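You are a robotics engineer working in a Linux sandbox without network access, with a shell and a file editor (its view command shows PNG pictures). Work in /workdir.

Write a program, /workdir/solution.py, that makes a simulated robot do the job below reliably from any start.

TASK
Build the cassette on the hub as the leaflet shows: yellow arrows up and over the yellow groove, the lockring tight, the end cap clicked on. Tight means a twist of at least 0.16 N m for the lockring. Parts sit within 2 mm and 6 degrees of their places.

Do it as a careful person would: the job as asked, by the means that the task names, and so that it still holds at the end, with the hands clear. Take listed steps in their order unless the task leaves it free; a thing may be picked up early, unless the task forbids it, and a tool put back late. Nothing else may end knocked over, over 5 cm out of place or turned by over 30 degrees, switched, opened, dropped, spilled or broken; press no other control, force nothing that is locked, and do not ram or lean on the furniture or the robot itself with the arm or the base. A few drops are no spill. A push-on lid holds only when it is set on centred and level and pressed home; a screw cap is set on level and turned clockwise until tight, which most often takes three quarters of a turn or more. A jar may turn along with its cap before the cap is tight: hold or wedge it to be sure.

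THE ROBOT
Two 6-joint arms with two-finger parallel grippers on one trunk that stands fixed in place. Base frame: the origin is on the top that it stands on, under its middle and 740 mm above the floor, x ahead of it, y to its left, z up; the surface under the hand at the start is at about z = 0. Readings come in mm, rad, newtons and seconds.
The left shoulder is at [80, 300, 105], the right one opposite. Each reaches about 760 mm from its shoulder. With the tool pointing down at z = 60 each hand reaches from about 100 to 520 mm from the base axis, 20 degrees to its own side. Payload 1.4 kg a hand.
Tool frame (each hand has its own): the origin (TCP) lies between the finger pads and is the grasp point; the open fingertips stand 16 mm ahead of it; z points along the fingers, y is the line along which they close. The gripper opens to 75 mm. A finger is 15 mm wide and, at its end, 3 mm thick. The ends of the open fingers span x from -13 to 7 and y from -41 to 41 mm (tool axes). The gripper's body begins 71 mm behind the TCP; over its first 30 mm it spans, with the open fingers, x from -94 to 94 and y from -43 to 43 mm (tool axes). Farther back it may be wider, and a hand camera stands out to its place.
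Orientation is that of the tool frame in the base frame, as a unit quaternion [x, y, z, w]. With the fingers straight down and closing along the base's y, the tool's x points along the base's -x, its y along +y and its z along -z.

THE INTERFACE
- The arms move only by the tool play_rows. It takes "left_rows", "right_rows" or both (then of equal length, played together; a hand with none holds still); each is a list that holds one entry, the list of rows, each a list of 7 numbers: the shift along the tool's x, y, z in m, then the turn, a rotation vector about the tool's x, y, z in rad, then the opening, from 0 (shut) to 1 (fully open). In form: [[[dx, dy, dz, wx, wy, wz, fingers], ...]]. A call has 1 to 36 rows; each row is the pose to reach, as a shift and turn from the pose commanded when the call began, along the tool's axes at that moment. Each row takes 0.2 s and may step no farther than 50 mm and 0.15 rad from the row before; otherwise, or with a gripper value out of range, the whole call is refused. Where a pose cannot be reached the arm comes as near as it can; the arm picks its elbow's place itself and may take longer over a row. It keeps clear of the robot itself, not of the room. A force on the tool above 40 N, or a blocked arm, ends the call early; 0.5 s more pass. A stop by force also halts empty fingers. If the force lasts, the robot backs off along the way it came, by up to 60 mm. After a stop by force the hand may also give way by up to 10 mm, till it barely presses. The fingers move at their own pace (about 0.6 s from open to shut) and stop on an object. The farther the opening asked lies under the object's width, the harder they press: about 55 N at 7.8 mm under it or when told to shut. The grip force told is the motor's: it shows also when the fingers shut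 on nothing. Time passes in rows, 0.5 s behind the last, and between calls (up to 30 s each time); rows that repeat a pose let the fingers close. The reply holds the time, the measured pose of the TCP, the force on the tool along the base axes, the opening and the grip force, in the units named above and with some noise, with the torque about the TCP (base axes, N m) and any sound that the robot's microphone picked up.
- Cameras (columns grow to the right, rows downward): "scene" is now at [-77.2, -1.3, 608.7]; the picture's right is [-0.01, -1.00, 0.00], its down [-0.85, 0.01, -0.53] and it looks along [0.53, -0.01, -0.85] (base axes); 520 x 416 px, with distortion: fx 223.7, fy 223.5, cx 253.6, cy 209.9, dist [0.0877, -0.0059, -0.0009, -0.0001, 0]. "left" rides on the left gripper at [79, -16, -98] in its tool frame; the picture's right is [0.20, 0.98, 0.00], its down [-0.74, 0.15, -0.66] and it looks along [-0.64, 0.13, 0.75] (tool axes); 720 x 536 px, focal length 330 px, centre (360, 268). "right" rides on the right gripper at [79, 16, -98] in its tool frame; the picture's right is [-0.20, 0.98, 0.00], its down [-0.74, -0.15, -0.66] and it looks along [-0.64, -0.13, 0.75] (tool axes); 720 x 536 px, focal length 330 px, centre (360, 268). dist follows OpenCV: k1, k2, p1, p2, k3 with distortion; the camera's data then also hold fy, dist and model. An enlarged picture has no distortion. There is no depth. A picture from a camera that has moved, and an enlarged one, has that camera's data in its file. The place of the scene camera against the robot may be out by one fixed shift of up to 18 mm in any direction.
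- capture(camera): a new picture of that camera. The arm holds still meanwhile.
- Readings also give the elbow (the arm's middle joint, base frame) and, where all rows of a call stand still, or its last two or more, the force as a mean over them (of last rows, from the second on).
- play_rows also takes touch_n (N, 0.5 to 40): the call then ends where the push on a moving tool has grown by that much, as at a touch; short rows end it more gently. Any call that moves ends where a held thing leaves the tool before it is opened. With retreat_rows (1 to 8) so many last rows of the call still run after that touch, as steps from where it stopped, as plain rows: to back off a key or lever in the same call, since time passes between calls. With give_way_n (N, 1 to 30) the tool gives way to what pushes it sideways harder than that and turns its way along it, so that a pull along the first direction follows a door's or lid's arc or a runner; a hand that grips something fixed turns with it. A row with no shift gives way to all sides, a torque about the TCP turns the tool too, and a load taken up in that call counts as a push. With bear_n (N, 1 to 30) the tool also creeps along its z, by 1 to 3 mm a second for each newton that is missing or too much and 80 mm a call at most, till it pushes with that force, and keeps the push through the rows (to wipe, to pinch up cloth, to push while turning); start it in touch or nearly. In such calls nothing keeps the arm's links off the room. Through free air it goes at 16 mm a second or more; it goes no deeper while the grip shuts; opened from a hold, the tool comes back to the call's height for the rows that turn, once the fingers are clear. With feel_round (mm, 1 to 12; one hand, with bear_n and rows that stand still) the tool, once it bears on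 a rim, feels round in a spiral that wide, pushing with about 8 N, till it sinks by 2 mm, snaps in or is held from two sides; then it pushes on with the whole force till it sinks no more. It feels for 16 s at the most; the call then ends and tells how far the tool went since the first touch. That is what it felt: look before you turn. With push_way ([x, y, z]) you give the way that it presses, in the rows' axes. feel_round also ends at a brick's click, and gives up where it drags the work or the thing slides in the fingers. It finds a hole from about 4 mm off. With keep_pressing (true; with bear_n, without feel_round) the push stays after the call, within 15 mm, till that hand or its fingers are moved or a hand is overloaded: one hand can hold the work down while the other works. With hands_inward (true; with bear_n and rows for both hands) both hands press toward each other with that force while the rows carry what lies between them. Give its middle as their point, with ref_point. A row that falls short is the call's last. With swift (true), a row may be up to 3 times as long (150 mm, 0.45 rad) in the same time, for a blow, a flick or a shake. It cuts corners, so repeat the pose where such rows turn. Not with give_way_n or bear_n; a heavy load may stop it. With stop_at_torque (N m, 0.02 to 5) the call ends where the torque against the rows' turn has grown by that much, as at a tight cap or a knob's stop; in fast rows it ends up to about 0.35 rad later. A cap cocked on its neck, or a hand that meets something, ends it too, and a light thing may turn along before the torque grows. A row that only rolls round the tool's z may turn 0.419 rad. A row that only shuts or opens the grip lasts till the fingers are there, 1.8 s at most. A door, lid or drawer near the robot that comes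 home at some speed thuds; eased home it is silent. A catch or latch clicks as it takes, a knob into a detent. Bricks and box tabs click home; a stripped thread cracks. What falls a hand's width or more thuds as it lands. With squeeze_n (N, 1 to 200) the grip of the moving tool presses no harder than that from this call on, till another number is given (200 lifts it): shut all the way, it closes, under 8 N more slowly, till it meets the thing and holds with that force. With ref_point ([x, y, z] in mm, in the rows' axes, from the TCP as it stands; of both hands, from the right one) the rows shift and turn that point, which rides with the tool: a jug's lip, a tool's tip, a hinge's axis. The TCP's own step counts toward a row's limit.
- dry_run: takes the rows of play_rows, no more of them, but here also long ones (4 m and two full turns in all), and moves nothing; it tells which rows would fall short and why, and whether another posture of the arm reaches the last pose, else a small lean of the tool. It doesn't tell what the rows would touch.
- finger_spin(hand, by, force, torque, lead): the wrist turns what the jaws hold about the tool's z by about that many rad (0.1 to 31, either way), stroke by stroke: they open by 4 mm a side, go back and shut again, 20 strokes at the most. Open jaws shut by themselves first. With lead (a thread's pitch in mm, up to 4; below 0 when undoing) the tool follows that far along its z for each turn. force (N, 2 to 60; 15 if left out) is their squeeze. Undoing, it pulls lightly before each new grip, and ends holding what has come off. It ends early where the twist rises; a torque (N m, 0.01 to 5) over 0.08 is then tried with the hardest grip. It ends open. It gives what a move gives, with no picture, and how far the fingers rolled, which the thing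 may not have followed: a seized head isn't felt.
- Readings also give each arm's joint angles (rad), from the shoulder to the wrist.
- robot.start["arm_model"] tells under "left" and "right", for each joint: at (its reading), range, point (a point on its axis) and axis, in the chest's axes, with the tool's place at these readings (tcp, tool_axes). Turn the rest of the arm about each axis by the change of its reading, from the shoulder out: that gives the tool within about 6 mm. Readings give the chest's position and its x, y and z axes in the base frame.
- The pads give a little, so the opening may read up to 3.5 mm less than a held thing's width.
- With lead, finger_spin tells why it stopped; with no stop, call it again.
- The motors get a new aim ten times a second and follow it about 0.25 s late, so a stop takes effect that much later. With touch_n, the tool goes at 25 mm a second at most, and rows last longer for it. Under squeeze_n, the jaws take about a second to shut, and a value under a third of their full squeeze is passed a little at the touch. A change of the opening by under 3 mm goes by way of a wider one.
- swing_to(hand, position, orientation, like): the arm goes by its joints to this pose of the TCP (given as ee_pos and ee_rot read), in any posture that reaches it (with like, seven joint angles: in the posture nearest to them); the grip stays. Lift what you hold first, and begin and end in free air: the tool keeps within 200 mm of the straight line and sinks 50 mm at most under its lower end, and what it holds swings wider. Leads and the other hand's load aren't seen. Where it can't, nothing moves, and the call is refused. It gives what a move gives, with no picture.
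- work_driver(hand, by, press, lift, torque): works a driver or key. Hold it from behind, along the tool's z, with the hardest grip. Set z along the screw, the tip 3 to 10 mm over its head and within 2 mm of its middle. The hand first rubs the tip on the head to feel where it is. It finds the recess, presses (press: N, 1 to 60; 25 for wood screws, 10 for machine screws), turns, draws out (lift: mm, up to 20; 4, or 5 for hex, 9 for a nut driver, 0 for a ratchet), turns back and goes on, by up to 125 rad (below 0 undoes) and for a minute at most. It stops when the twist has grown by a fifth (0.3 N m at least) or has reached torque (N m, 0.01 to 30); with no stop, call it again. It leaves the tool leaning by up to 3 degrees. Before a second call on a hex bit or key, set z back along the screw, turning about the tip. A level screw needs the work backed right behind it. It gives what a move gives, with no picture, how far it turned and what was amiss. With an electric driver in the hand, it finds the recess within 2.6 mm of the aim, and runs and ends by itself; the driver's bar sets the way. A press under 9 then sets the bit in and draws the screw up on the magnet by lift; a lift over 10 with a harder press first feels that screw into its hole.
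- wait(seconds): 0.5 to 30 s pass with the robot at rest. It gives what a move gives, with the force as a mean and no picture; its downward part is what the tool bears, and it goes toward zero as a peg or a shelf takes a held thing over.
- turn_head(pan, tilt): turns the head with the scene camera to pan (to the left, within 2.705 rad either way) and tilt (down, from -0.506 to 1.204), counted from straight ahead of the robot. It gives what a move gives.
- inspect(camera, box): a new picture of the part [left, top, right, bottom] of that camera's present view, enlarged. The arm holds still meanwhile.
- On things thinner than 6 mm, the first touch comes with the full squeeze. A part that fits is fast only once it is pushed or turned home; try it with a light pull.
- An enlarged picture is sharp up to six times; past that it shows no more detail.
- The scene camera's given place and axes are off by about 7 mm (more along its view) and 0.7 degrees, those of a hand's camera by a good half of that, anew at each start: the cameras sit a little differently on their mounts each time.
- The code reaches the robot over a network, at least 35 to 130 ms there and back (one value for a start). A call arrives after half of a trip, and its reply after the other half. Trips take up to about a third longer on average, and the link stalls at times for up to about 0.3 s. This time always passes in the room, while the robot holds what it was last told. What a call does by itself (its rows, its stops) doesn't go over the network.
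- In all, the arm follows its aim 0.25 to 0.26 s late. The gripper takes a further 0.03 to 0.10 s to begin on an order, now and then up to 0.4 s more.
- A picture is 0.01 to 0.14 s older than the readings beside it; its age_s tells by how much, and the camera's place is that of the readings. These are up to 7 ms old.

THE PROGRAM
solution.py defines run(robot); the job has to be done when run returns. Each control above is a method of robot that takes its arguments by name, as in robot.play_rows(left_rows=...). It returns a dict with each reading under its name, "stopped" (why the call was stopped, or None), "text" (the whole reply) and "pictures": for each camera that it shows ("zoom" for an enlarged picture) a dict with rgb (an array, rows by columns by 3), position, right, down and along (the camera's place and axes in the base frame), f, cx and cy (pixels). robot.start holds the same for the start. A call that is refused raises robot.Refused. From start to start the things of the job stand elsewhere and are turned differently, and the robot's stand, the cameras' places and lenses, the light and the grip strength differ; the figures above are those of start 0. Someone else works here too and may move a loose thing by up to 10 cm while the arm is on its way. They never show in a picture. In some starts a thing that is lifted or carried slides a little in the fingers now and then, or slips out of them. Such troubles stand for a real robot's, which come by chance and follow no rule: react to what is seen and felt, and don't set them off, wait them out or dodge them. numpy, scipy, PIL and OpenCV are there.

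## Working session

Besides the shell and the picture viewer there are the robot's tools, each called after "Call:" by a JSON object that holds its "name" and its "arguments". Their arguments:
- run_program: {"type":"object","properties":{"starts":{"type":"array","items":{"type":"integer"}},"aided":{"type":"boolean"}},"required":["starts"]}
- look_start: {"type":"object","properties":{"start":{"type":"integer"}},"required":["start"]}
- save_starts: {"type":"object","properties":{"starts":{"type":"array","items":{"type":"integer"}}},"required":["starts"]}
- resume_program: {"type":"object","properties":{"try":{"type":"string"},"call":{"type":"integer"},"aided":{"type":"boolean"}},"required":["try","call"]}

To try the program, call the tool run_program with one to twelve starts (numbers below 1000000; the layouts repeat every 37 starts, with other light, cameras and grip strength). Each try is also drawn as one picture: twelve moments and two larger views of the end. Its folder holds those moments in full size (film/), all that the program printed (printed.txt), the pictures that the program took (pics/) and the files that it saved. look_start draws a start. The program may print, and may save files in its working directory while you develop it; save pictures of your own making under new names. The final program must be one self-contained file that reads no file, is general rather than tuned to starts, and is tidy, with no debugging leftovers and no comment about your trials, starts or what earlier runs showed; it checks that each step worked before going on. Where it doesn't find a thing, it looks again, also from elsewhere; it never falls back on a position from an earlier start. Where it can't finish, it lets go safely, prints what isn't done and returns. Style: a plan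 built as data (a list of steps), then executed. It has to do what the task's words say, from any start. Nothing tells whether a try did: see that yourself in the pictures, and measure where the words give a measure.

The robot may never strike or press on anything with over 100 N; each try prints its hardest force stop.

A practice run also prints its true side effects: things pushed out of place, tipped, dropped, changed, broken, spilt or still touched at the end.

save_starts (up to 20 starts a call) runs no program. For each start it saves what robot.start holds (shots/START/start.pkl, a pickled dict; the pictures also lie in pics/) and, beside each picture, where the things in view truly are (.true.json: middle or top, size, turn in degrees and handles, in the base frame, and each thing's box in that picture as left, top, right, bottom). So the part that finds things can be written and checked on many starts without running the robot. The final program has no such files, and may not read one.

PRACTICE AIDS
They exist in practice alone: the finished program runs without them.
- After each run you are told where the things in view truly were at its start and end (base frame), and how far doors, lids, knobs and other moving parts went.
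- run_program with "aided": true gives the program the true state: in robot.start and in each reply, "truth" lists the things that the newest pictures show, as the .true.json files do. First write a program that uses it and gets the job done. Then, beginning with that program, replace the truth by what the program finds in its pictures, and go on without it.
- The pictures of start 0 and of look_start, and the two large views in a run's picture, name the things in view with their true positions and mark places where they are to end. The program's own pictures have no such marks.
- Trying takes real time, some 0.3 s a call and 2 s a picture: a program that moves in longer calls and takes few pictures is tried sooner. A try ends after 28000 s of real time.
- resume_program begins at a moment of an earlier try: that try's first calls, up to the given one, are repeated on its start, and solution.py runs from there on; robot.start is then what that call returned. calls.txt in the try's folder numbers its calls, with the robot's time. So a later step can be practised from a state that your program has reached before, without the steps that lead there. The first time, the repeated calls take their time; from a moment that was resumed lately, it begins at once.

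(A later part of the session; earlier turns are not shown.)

```bash
cd /workdir; ls; wc -l src/*
```

```text
G.pkl
aik.py
ba1.py
build.py
dev.py
devlog.py
eng.py
f1.py
f2.py
f3.py
f4.py
f5.py
f6.py
f7.py
fake.py
fm.npy
g1.py
g2.py
g3.py
lib0.py
load.py
mont.py
old
p1.py
pics
r1.py
r2.py
resume.txt
runs
shots
sm.py
solution.py
src
start0
sub.py
t.py
t10.py
t11.py
t12.py
t13.py
t2.py
t3.py
t4.py
t5.py
t6.py
t7.py
t8.py
t9.py
top.py
x1.py
x10.py
x11.py
x2.py
x3.py
x4.py
x5.py
x6.py
x7.py
x8.py
x9.py
   190 src/a_math.py
   119 src/b_belief.py
   280 src/c_shapes.py
   278 src/d_vision.py
   206 src/e_arm.py
   173 src/f_cell.py
   113 src/g_survey.py
    84 src/h_grips.py
   441 src/i_handling.py
   171 src/j_stacking.py
   169 src/k_finding.py
    75 src/l_closing.py
   170 src/m_job.py
  2469 total
```

```bash
cd /workdir; cat src/a_math.py src/b_belief.py src/c_shapes.py
```

```text
"""Builds a cassette on a hub with two soft, roughly calibrated arms.

One Kalman filter holds the errors of the arms and cameras and the places of all things. Every
picture is matched against the outlines of those things and corrects the filter. The job is the
list PLAN at the end of this file. Lengths are in mm, poses are 4 x 4 matrices in the base frame.
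"""
import cv2
import numpy as np
from scipy.spatial.transform import Rotation


class Trouble(Exception):
    """A step did not work."""


class Missing(Trouble):
    """A part has to be looked for again."""

    def __init__(self, part, why="is not where it was"):
        super().__init__(f"the {part.name} {why}")
        self.part = part


# ------------------------------------------------------------------------------------ geometry

def frame(position=(0, 0, 0), turn=(0, 0, 0)):
    T = np.eye(4)
    T[:3, :3] = Rotation.from_rotvec(turn).as_matrix()
    T[:3, 3] = position
    return T


def shift(x, y, z):
    T = np.eye(4)
    T[:3, 3] = x, y, z
    return T


def shifts(x, y, z):
    x, y, z = np.broadcast_arrays(x, y, z)
    poses = np.tile(np.eye(4), x.shape + (1, 1))
    poses[..., :3, 3] = np.stack([x, y, z], -1)
    return poses


def hinge(axis, angle):
    """Turns about one of the coordinate axes, for an array of angles in rad."""
    i, j = (axis + 1) % 3, (axis + 2) % 3
    T = np.zeros(np.shape(angle) + (4, 4))
    T[..., axis, axis] = T[..., 3, 3] = 1
    T[..., i, i] = T[..., j, j] = np.cos(angle)
    T[..., j, i] = np.sin(angle)
    T[..., i, j] = -np.sin(angle)
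    return T


def rx(degrees):
    return hinge(0, np.radians(degrees))


def ry(degrees):
    return hinge(1, np.radians(degrees))


def rz(degrees):
    return hinge(2, np.radians(degrees))


def inv(T):
    return np.linalg.inv(T)


def apply(T, points):
    return np.asarray(points, float) @ np.swapaxes(T[..., :3, :3], -1, -2) + (
        T[:3, 3] if T.ndim == 2 else T[..., None, :3, 3])


def offset(A, B):
    """Shift and rotation vector that lead from pose A to pose B, in the axes of A."""
    D = inv(A) @ B
    return np.r_[D[:3, 3], Rotation.from_matrix(D[:3, :3]).as_rotvec()]


def between(A, B, part):
    d = offset(A, B) * part
    return A @ frame(d[:3], d[3:])


def adjoint(T):
    """Carries a small motion (shift, turn) from the frame T into the frame that T is given in."""
    A = np.zeros((6, 6))
    A[:3, :3] = A[3:, 3:] = T[:3, :3]
    A[:3, 3:] = np.cross(T[:3, 3], T[:3, :3].T).T
    return A


def norm(v):
    return np.linalg.norm(v, axis=-1)


def distances(these, those):
    squares = (these ** 2).sum(-1)[..., None] + (those ** 2).sum(-1) - 2 * these @ those.T
    return np.sqrt(squares.clip(0))


def unit(v):
    return v / np.maximum(norm(v), 1e-9)[..., None]


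def wrap(angle, period=360.0):
    return (angle + period / 2) % period - period / 2


def grid(*axes):
    return np.stack(np.meshgrid(*axes, indexing="ij"), -1).reshape(-1, len(axes)).astype(float)


def spread(mm, degrees):
    """Standard deviations of a pose."""
    return np.r_[np.broadcast_to(mm, 3), np.radians(np.broadcast_to(degrees, 3))]


# ---------------------------------------------------------------------------------- kinematics

JOINTS = [0, 1, 3, 4, 5, 6]
LOW = np.array([-2.583, -1.535, 0.035, -1.535, 0.035, -2.059])
HIGH = np.array([3.019, 2.059, 3.054, 1.535, 3.106, 2.059])
AXES = [2, 1, 1, 1, 2, 0]
REST = np.array([0, 0, np.pi / 2, 0, np.pi / 2, 0])
FLANGE = shift(166.3, 0, -44.05) @ ry(90)
DOWN = ry(180)
MASSES = [(1, 1.2, (0, 0, 132)), (2, 1.0, (125, 0, 50)), (3, 0.45, (60, 0, 0)),
          (4, 0.4, (20, 0, 0)), (5, 0.6, (85, 0, -10))]


def senses(side):
    return np.array([side, 1, 1, 1, -side, side])


def links(side, q):
    """Frames of the six links and of the tool; side is 1 for the right arm and -1 for the left."""
    steps = [(59.8, -300 * side, 0), (20, 0, 105.1), (0, 0, 264), (245, 0, 60), (74, 0, 0), (0, 0, 0)]
    angles = (np.asarray(q) - REST) * senses(side)
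    T, frames = np.eye(4), []
    for j, step in enumerate(steps):
        T = T @ shift(*step) @ hinge(AXES[j], angles[..., j])
        frames.append(T)
    return np.stack(frames + [T @ FLANGE], -3)


def forward(side, q):
    return links(side, q)[..., 6, :, :]


def inverse(side, T):
    """Joint angles for tool poses, and their room to limits and singular postures (negative: none)."""
    wrist = (T @ [-44.05, 0, -166.3, 1])[..., :3] - [59.8, -300 * side, 105.1]
    swing = np.arctan2(wrist[..., 1], wrist[..., 0])
    local = hinge(2, -swing) @ T
    pitch = np.arctan2(-local[..., 2, 2], local[..., 0, 2])
    yaw = np.arccos(np.clip(side * local[..., 1, 2], -1, 1))
    out = norm(wrist[..., :2]) - 20 - 74 * np.cos(pitch)
    up = wrist[..., 2] + 74 * np.sin(pitch)
    upper, lower = 264.0, np.hypot(245, 60)
    cosine = (out ** 2 + up ** 2 - upper ** 2 - lower ** 2) / (2 * upper * lower)
    bend = np.arccos(np.clip(cosine, -1, 1))
    shoulder = np.arctan2(out, up) - np.arctan2(lower * np.sin(bend), upper + lower * np.cos(bend))
    elbow = bend + np.arctan2(60, 245)
    rest = hinge(2, side * (yaw - np.pi / 2)) @ hinge(1, -pitch) @ local @ ry(-90)
    roll = side * np.arctan2(rest[..., 2, 1], rest[..., 1, 1])
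    q = np.stack([side * swing, shoulder, elbow, wrap(pitch - shoulder - elbow + np.pi / 2, 2 * np.pi), yaw, roll], -1)
    regular = np.minimum((norm(wrist[..., :2]) - 50) / 200, np.sin(yaw) - 0.2)
    room = np.minimum(np.minimum(q - LOW, HIGH - q).min(-1), np.minimum(bend - 0.25, regular))
    return q, np.where(np.abs(cosine) < 1, room, -1.0)


def joint_motions(side, frames):
    """The small motion (shift at the origin, turn) that a unit turn of each joint makes."""
    axes = frames[np.arange(6), :3, AXES] * senses(side)[:, None]
    return np.vstack([np.cross(frames[:6, :3, 3], axes).T, axes.T])


def weight_torques(side, q):
    """Rough torques of the arm's own weight on its joints, in N m."""
    frames = links(side, q)
    motions, torques = joint_motions(side, frames), np.zeros(6)
    for link, mass, centre in MASSES:
        rise = motions[2] + np.cross(motions[3:].T, apply(frames[link], centre))[:, 2]
        torques[:link + 1] -= 0.00981 * mass * rise[:link + 1]
    return torques


# -------------------------------------------------------------------------------------- belief

class Belief:
    """The joint covariance of all estimates. The estimates themselves are held by the nodes."""

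    def __init__(self):
        self.cover = np.zeros((0, 0))
        self.nodes = []

    def enrol(self, node, sigma):
        known = len(self.cover)
        self.cover = np.pad(self.cover, (0, len(sigma)))
        self.cover[known:, known:] = np.diag(np.square(sigma))
        self.nodes.append(node)
        return slice(known, known + len(sigma))

    def nudge(self, step):
        for node in self.nodes:
            node.nudge(step[node.rows])

    def keep(self):
        return self.cover.copy(), [node.value for node in self.nodes]

    def restore(self, kept):
        self.cover = kept[0].copy()
        for node, value in zip(self.nodes, kept[1]):
            node.value = value

    def carry(self, rows, law, noise):
        """Replaces some errors by a linear function of all errors plus fresh noise."""
        self.cover[rows] = law @ self.cover
        self.cover[:, rows] = self.cover @ law.T
        self.cover[rows, rows] += np.diag(np.square(noise))


class Node:
    """A frame whose pose in its parent's frame is estimated."""

    def __init__(self, belief, parent, value, sigma):
        self.belief, self.parent, self.value = belief, parent, value
        self.rows = belief.enrol(self, sigma)

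    def pose(self):
        return self.parent.pose() @ self.value if self.parent else self.value

    def motion(self):
        """How the frame moves in the base frame with each of the errors."""
        law = self.parent.motion() if self.parent else np.zeros((6, len(self.belief.cover)))
        law[:, self.rows] += adjoint(self.pose())
        return law

    def against(self, other):
        """How the frame moves against another one with each of the errors, in its own axes."""
        return adjoint(inv(self.pose())) @ (self.motion() - other.motion())

    def doubt(self, other):
        law = self.against(other)
        return np.sqrt(np.abs(np.diag(law @ self.belief.cover @ law.T)))

    def nudge(self, step):
        if step.any():
            self.value = self.value @ frame(step[:3], step[3:])

    def attach(self, parent, noise):
        """Lets the frame ride with another one from now on."""
        self.belief.carry(self.rows, self.against(parent), noise)
        self.parent, self.value = parent, inv(parent.pose()) @ self.pose()

    def loosen(self, noise):
        self.attach(self.parent, noise)

    def put(self, parent, value, sigma):
        self.belief.carry(self.rows, np.zeros((6, len(self.belief.cover))), sigma)
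        self.parent, self.value = parent, value


class Joints(Node):
    """The tool frame of an arm. A true joint angle is its reading plus a fixed offset, a sag
    under the arm's weight and a rest that changes as the arm moves."""

    OFFSET = np.radians([1.5, 1.5, 1.5, 2.5, 2.5, 2.5])
    SAG = np.radians([0, 0.15, 0.2, 0.8, 0.8, 0])
    REST = np.radians([0.15, 0.15, 0.15, 0.3, 0.3, 0.3])

    def __init__(self, belief, side, q):
        super().__init__(belief, None, np.zeros(18), np.r_[self.OFFSET, self.SAG, self.REST])
        self.side, self.q, self.load = side, q, weight_torques(side, q)

    @staticmethod
    def fade(move):
        return np.exp(-norm(move * [2, 2, 2, 2, 2, 0.4]))

    def moved_to(self, q):
        fade = self.fade(q - self.q)
        rows = slice(self.rows.stop - 6, self.rows.stop)
        self.belief.carry(rows, fade * np.eye(len(self.belief.cover))[rows], self.REST * np.sqrt(1 - fade ** 2))
        self.value = np.r_[self.value[:12], fade * self.value[12:]]
        self.q, self.load = q, weight_torques(self.side, q)

    def true(self):
        return self.q + self.value[:6] + self.value[6:12] * self.load + self.value[12:]

    def reading_for(self, q):
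        rest = self.value[12:] * self.fade(q - self.true())
        return q - self.value[:6] - self.value[6:12] * weight_torques(self.side, q - self.value[:6]) - rest

    def pose(self):
        return forward(self.side, self.true())

    def motion(self):
        law = np.zeros((6, len(self.belief.cover)))
        turns = joint_motions(self.side, links(self.side, self.true()))
        law[:, self.rows] = np.hstack([turns, turns * self.load, turns])
        return law

    def nudge(self, step):
        self.value = self.value + step


# -------------------------------------------------------------------------------------- shapes

def circle(radius, count, centre=(0, 0)):
    """Points and outward normals of a circle; a negative radius makes a bore."""
    angles = (np.arange(count) + 0.5) * 2 * np.pi / count
    normals = np.c_[np.cos(angles), np.sin(angles)]
    return centre + abs(radius) * normals, np.sign(radius) * normals


def polyline(corners, step):
    """Points and normals along a line that has the material on its left."""
    corners = np.asarray(corners, float)
    points, normals = [], []
    for a, b in zip(corners, corners[1:]):
        count = max(1, round(norm(b - a) / step))
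        points += [a + (b - a) * (k + 0.5) / count for k in range(count)]
        normals += [unit(b - a)[::-1] * [1, -1]] * count
    return np.array(points), np.array(normals)


def rectangle(x, y, step, corner=8.0):
    points, normals = polyline([(-x, -y), (x, -y), (x, y), (-x, y), (-x, -y)], step)
    straight = (np.abs(points) < [x - corner, y - corner]).any(1)
    return points[straight], normals[straight]


def around(line, angles):
    """Copies of a line, turned about the origin."""
    turns = rz(np.asarray(angles))[:, :2, :2]
    return tuple(np.concatenate(part @ np.swapaxes(turns, 1, 2)) for part in line)


def level(points, z):
    return np.c_[points, np.full(len(points), float(z))]


def box(low, high):
    """A box as a list of planes (outward normal, distance)."""
    return np.c_[np.vstack([np.eye(3), -np.eye(3)]), np.r_[high, -np.asarray(low, float)]]


def behind_rings(points, eye, rings):
    """Which points are hidden by upright hollow cylinders (x, y, inner, outer, bottom, top)."""
    x, y, inner, outer, bottom, top = np.asarray(rings, float).T[..., None]
    way = eye - points
    climb = np.where(np.abs(way[:, 2]) < 1e-6, 1e-6, way[:, 2])
    a, b = (bottom + 0.2 - points[:, 2]) / climb, (top - 0.2 - points[:, 2]) / climb
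    first, last = np.maximum(np.minimum(a, b), 0.5 / norm(way)), np.minimum(np.maximum(a, b), 1)
    dx, dy = points[:, 0] - x, points[:, 1] - y
    nearest = np.clip(-(dx * way[:, 0] + dy * way[:, 1]) / (norm(way[:, :2]) ** 2 + 1e-9), first, last)
    radii = [np.hypot(dx + t * way[:, 0], dy + t * way[:, 1]) for t in (nearest, first, last)]
    return ((first < last) & (radii[0] < outer - 0.2) & (np.maximum(*radii[1:]) > inner + 0.2)).any(0)


def behind_planes(points, eye, planes):
    """Which points are hidden by a convex body."""
    outside = points @ planes[:, :3].T - planes[:, 3]
    rate = (eye - points) @ planes[:, :3].T
    cut = -outside / np.where(np.abs(rate) < 1e-9, 1e-9, rate)
    return np.where(rate < 0, cut, 0).max(1).clip(0) < np.where(rate >= 0, cut, 1).min(1).clip(None, 1)


def behind_balls(points, eye, centres, radii):
    way = eye - points
    part = np.clip(((centres[:, None] - points) * way).sum(-1) / norm(way) ** 2, 0, 1)
    return (norm(points + part[..., None] * way - centres[:, None]) < radii[:, None]).any(0)


class Shape:
    """A thing's upright walls, the rings that it fills and its coloured spots. Its bulk, which the
    arms keep clear of, is a list of blocks: (middle, half size, radius added in x and y)."""

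    teeth, threaded = 0, False

    def __init__(self, slack=(0.06, 0.1)):
        self.walls, self.rings, self.spots, self.bulk, self.screen = [], [], [], [], None
        self.slack = spread(*slack)

    def wall(self, line, bottom, top, foot=True):
        self.walls.append((*line, bottom, top, foot))
        return self

    def tube(self, outer, bottom, top, inner=0.0, centre=(0, 0), foot=True, step=2.5):
        self.rings.append((*centre, inner or -1, outer, bottom, top))
        if inner:
            self.wall(circle(-inner, round(6.3 * inner / step), centre), bottom, top, foot)
        return self.wall(circle(outer, max(10, round(6.3 * outer / step)), centre), bottom, top, foot)

    def block(self, bottom, top, radius=0.0, centre=(0, 0), half=(0, 0)):
        self.bulk.append((*centre, (bottom + top) / 2, *half, (top - bottom) / 2, radius))
        return self

    def spot(self, colour, points, z, wanted=True):
        self.spots.append((colour, level(points, z), wanted))
        return self

    def outline(self, eye):
        """Points on the edges that face the eye, with their tangents and outward normals."""
        found = []
        for points, normals, bottom, top, foot in self.walls:
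            facing = ((eye[:2] - points) * normals).sum(1)
            along = level(normals[:, ::-1] * [-1, 1], 0)
            for z, open_to_eye, wanted in ((top, eye[2] > top, True), (bottom, eye[2] < bottom, foot)):
                seen = wanted & (open_to_eye | (facing > 0))
                found.append(np.hstack([level(points, z), along, level(normals, 0)])[seen])
        for x, y, _, radius, bottom, top in self.rings:
            away = eye[:2] - (x, y)
            if top - bottom > 4.5 and norm(away) > 1.5 * radius:
                half = np.degrees(np.arccos(radius / norm(away)))
                for out in around([unit(away)[None]], [-half, half])[0]:
                    found.append([[*((x, y) + radius * out), z, 0, 0, 1, *out, 0]
                                  for z in np.linspace(bottom + 1.5, top - 1.5, min(6, round((top - bottom) / 2.5)))])
        found = np.vstack(found)
        tall = [ring for ring in self.rings if ring[5] - ring[4] > 4.5]
        if tall:
            found = found[~behind_rings(found[:, :3], eye, tall)]
        return found[:, :3], found[:, 3:6], found[:, 6:]


class FingerShape(Shape):
    """The edges of the open fingers as the hand's own camera sees them."""

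    INNER = [(-8.7, 38.25, 13.6), (-14.3, 37.65, 5.0), (-19.3, 37.85, -0.3), (-27.2, 38.3, -9.4)]
    OUTER = [(5.1, 42.5, 3.0), (5.25, 44.85, -10.8), (5.3, 46.9, -16.9), (5.3, 54.5, -34.6)]

    def __init__(self):
        super().__init__((0.1, 0.05))
        edges = []
        for corners, out in ((np.array(self.INNER), -1), (np.array(self.OUTER), 1)):
            edges += [[*(a + (b - a) * t), *unit(b - a), 0, out, 0]
                      for a, b in zip(corners, corners[1:]) for t in np.linspace(0.1, 0.9, 6)]
        self.edges = np.vstack([edges, np.array(edges) * np.tile([1, -1, 1], 3)])
        self.spots = [("black", self.edges[::2, :3] + k * self.edges[::2, 6:], k < 0) for k in (-1.2, 1.5)]

    def outline(self, eye):
        return self.edges[:, :3], self.edges[:, 3:6], self.edges[:, 6:]


def plate_shape(x, y, colour, slack):
    """A base plate with a screw in each corner."""
    shape = Shape(slack).wall(rectangle(x, y, (x + y) / 20), 0, PLATE, foot=False).block(0, PLATE, half=(x, y))
    for centre in grid([7.7 - x, x - 7.7], [7.7 - y, y - 7.7]):
        shape.wall(circle(3.25, 10, centre), PLATE, PLATE + 0.3, foot=False)
    shape.spot(colour, rectangle(x - 7, y - 7, (x + y) / 10)[0], PLATE)
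    return shape.spot(colour, rectangle(x + 9, y + 9, (x + y) / 10)[0], PLATE, False)


def stand_shape():
    shape = plate_shape(42, 60, "blue", (0.25, 0.15))
    shape.tube(28.6, 91.6, 94.6, foot=False, step=5)
    shape.spot("red", circle(13, 10)[0], 125)
    shape.rings += [(0, 0, -1, 29, 8, 45), (0, 0, -1, 19, 45, 102)]
    return shape.block(0, 30, half=(23, 30)).block(36, 46, 29).block(30, 102, 22).block(88, 96, 29)


def freehub_shape():
    """The splined body and the axle's end; the origin is the middle of the body's top."""
    shape = Shape().tube(9.45, -5, 3.0, foot=False, step=1.5).tube(7.4, 3.0, 11.05, foot=False, step=1.5)
    shape.wall(circle(6.4, 30), 11.05, 12.05, foot=False).wall(circle(-15.0, 54), -5, 0, foot=False)
    ribs = np.array([(14.3, 30.7)] + [(angle - 10.7, angle + 10.7) for angle in range(60, 320, 40)] + [(329.3, 345.7)]) + 180
    shape.wall(arcs(17.1, ribs), -36.2, -0.6, foot=False).tube(20.1, -39.2, -36.2, foot=False, step=3)
    shape.rings.append((0, 0, 15.0, 17.2, -36.2, -0.5))
    shape.block(-39, 0, 17.2).block(0, 12, 7.4)
    return shape.spot("red", circle(15.5, 24)[0], 0).spot("red", circle(5, 8)[0], 12, False)


def tray_shape():
    shape = plate_shape(131, 135, "grey", (0.25, 0.1))
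    for centre in POSTS:
        shape.tube(14.45, 24, 27.7, centre=centre, foot=False, step=4)
        shape.block(0, 24, 19.8, centre).block(24, 27.7, 14.5, centre)
    return shape.block(0, 18, 14, (48, 35)).block(18, 23, 11, (48, 35)).block(0, 21, 8, (106, 105))


def post_feet_shape():
    shape = Shape()
    for centre in POSTS:
        shape.tube(19.8, PLATE, 24, centre=centre)
    return shape.tube(14, PLATE, 17, centre=(48, 35))


def rack_shape():
    shape = plate_shape(85, 117.6, "grey", (0.25, 0.1))
    for centre in SLOTS.values():
        shape.block(0, 21, centre=centre, half=(7, 35))
    return shape


def leaflet_shape():
    """The origin is the middle of the lower edge; x runs up the sheet."""
    width, height = LEAFLET
    shape = Shape((1, 0.3)).block(-12, 0, centre=(height / 2, 0), half=(height / 2, width / 2))
    shape.screen = box((0, -width / 2, -4), (height, width / 2, -1))
    points, normals = rectangle(height / 2, width / 2, 15)
    shape.wall((points + (height / 2, 0), normals), -1, 0, foot=False)
    for margin in (-7, 12):
        shape.spot("white", rectangle(height / 2 + margin, width / 2 + margin, 25)[0] + (height / 2, 0), 0, margin < 0)
    return shape


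def post_shape():
    """The pole that carries the head; it leans back."""
    return Shape().block(0, 110, 48).block(110, 250, 32, (-12, 0)).block(250, 450, 45, (-50, 0)).block(450, 700, 65, (-85, 0))


def neighbours_shape():
    """The room that the work places on either side take up, from the foot of the hub."""
    shape = Shape().block(0, 55, centre=(150, 790), half=(290, 400)).block(0, 140, centre=(280, 790), half=(220, 400))
    shape.block(0, 135, centre=(200, -945), half=(290, 400))
    return shape.block(0, 330, centre=(370, 830), half=(220, 400)).block(0, 330, centre=(400, -1005), half=(220, 400))


def polar(radius, degrees):
    return np.stack([radius * np.cos(np.radians(degrees)), radius * np.sin(np.radians(degrees))], -1)


def arcs(radius, spans, step=6.0):
    """Points and normals on arcs of a circle; a negative radius makes a bore."""
    angles = np.concatenate([np.linspace(a + 2, b - 2, max(2, round((b - a) / step))) for a, b in spans])
    return polar(abs(radius), angles), polar(np.sign(radius), angles)


def flanks(radius, spans):
    """The radial sides of splines."""
    angles = np.ravel(spans)
    return polar(radius, angles), polar(1, angles + np.tile([-90, 90], len(spans)))


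def ring_shape(radius, height, teeth=0, entry=-0.5, engaged=-4.0, colour=None):
    """A part that goes on the hub. The origin is the middle of its underside, which first meets
    the hub at the height entry and is surely on it at the height engaged."""
    shape = Shape().block(0, height, radius)
    shape.radius, shape.height, shape.teeth, shape.colour = radius, height, teeth, colour
    shape.entry, shape.engaged = entry, engaged
    return shape


def sprocket_shape(teeth, collar=0.0):
    """The x axis runs through the yellow arrow."""
    pitch, half, top = 6.35 / np.sin(np.pi / teeth), 180 / teeth, collar + SHEET
    seat = (pitch, 0) - polar(4.15, np.array([60, 30, 0]))
    corner = seat[0] + np.arange(2, 6, 0.01)[:, None] * polar(1, -30)
    flank = apply(rz(half), level(np.vstack([corner[np.abs(norm(corner) - pitch - 2).argmin()], seat]), 0))[:, :2]
    tooth = polyline(np.vstack([flank[::-1] * [1, -1], flank]), 2.2)
    tabs = np.array([(-12.5, 12.5)] + [(angle - 7.5, angle + 7.5) for angle in range(40, 360, 40)])
    gaps = np.c_[tabs[:, 1], np.r_[tabs[1:, 0], 347.5]]
    shape = ring_shape(pitch + 2, top, teeth).wall(around(tooth, 2 * half * np.arange(teeth)), collar, top)
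    for line in (arcs(-16.45, tabs), arcs(-17.75, gaps), flanks(17.1, tabs)):
        shape.wall(line, 0, top, foot=False)
    shape.rings.append((0, 0, 16.4, pitch + 1.5, collar, top))
    return shape.spot("yellow", grid([19.8, 20.5] if teeth < 14 else [21, 22.5], [-0.6, 0, 0.6]), top + 0.05)


def spacer_shape():
    return ring_shape(21.3, SPACER).tube(21.3, 0, SPACER, inner=17.65, step=2)


def lockring_shape():
    shape = ring_shape(20, 12, entry=0, engaged=0.4, colour="purple")
    shape.wall(circle(19.4, 60), 11, 12, foot=False).wall(circle(19.9, 40), 5, 5.1)
    shape.wall(circle(-11.5, 36), 0, 12).wall(circle(14.5, 40), 0, 1)
    shape.rings += [(0, 0, 11.5, 19.6, 5, 12), (0, 0, 11.5, 14.5, 0, 5)]
    shape.threaded = True
    return shape.spot("purple", circle(15.5, 24)[0], 12).spot("purple", circle(26, 24)[0], 11, False)


def cap_shape():
    shape = ring_shape(9.5, 16, entry=12, engaged=9.5, colour="yellow")
    shape.wall(circle(9.45, 46), 0, 16)
    shape.wall(circle(-6.1, 36), 16, 16, foot=False).wall(circle(-7.7, 36), 0, 0, foot=False)
    shape.rings += [(0, 0, 7.7, 9.45, 0, 16), (0, 0, 6.1, 9.45, 11.4, 16)]
    return shape.spot("yellow", circle(7.8, 20)[0], 16).spot("yellow", circle(8.5, 12)[0], 1)


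PLATE, SHEET, SPACER, BORE, TOP = 7.7, 1.6, 2.35, 17.3, 141.2
POSTS = [(x, y) for x in (-96, -24, 48) for y in (105, 35, -35, -105) if (x, y) != (48, 35)]
SLOTS = {25: (55, 57.5), 23: (55, -57.5), 21: (0, -57.5), 19: (-55, 57.5), 17: (0, 57.5), 15: (-55, -57.5)}
LEAFLET, LEAN = (426, 305), 31
```

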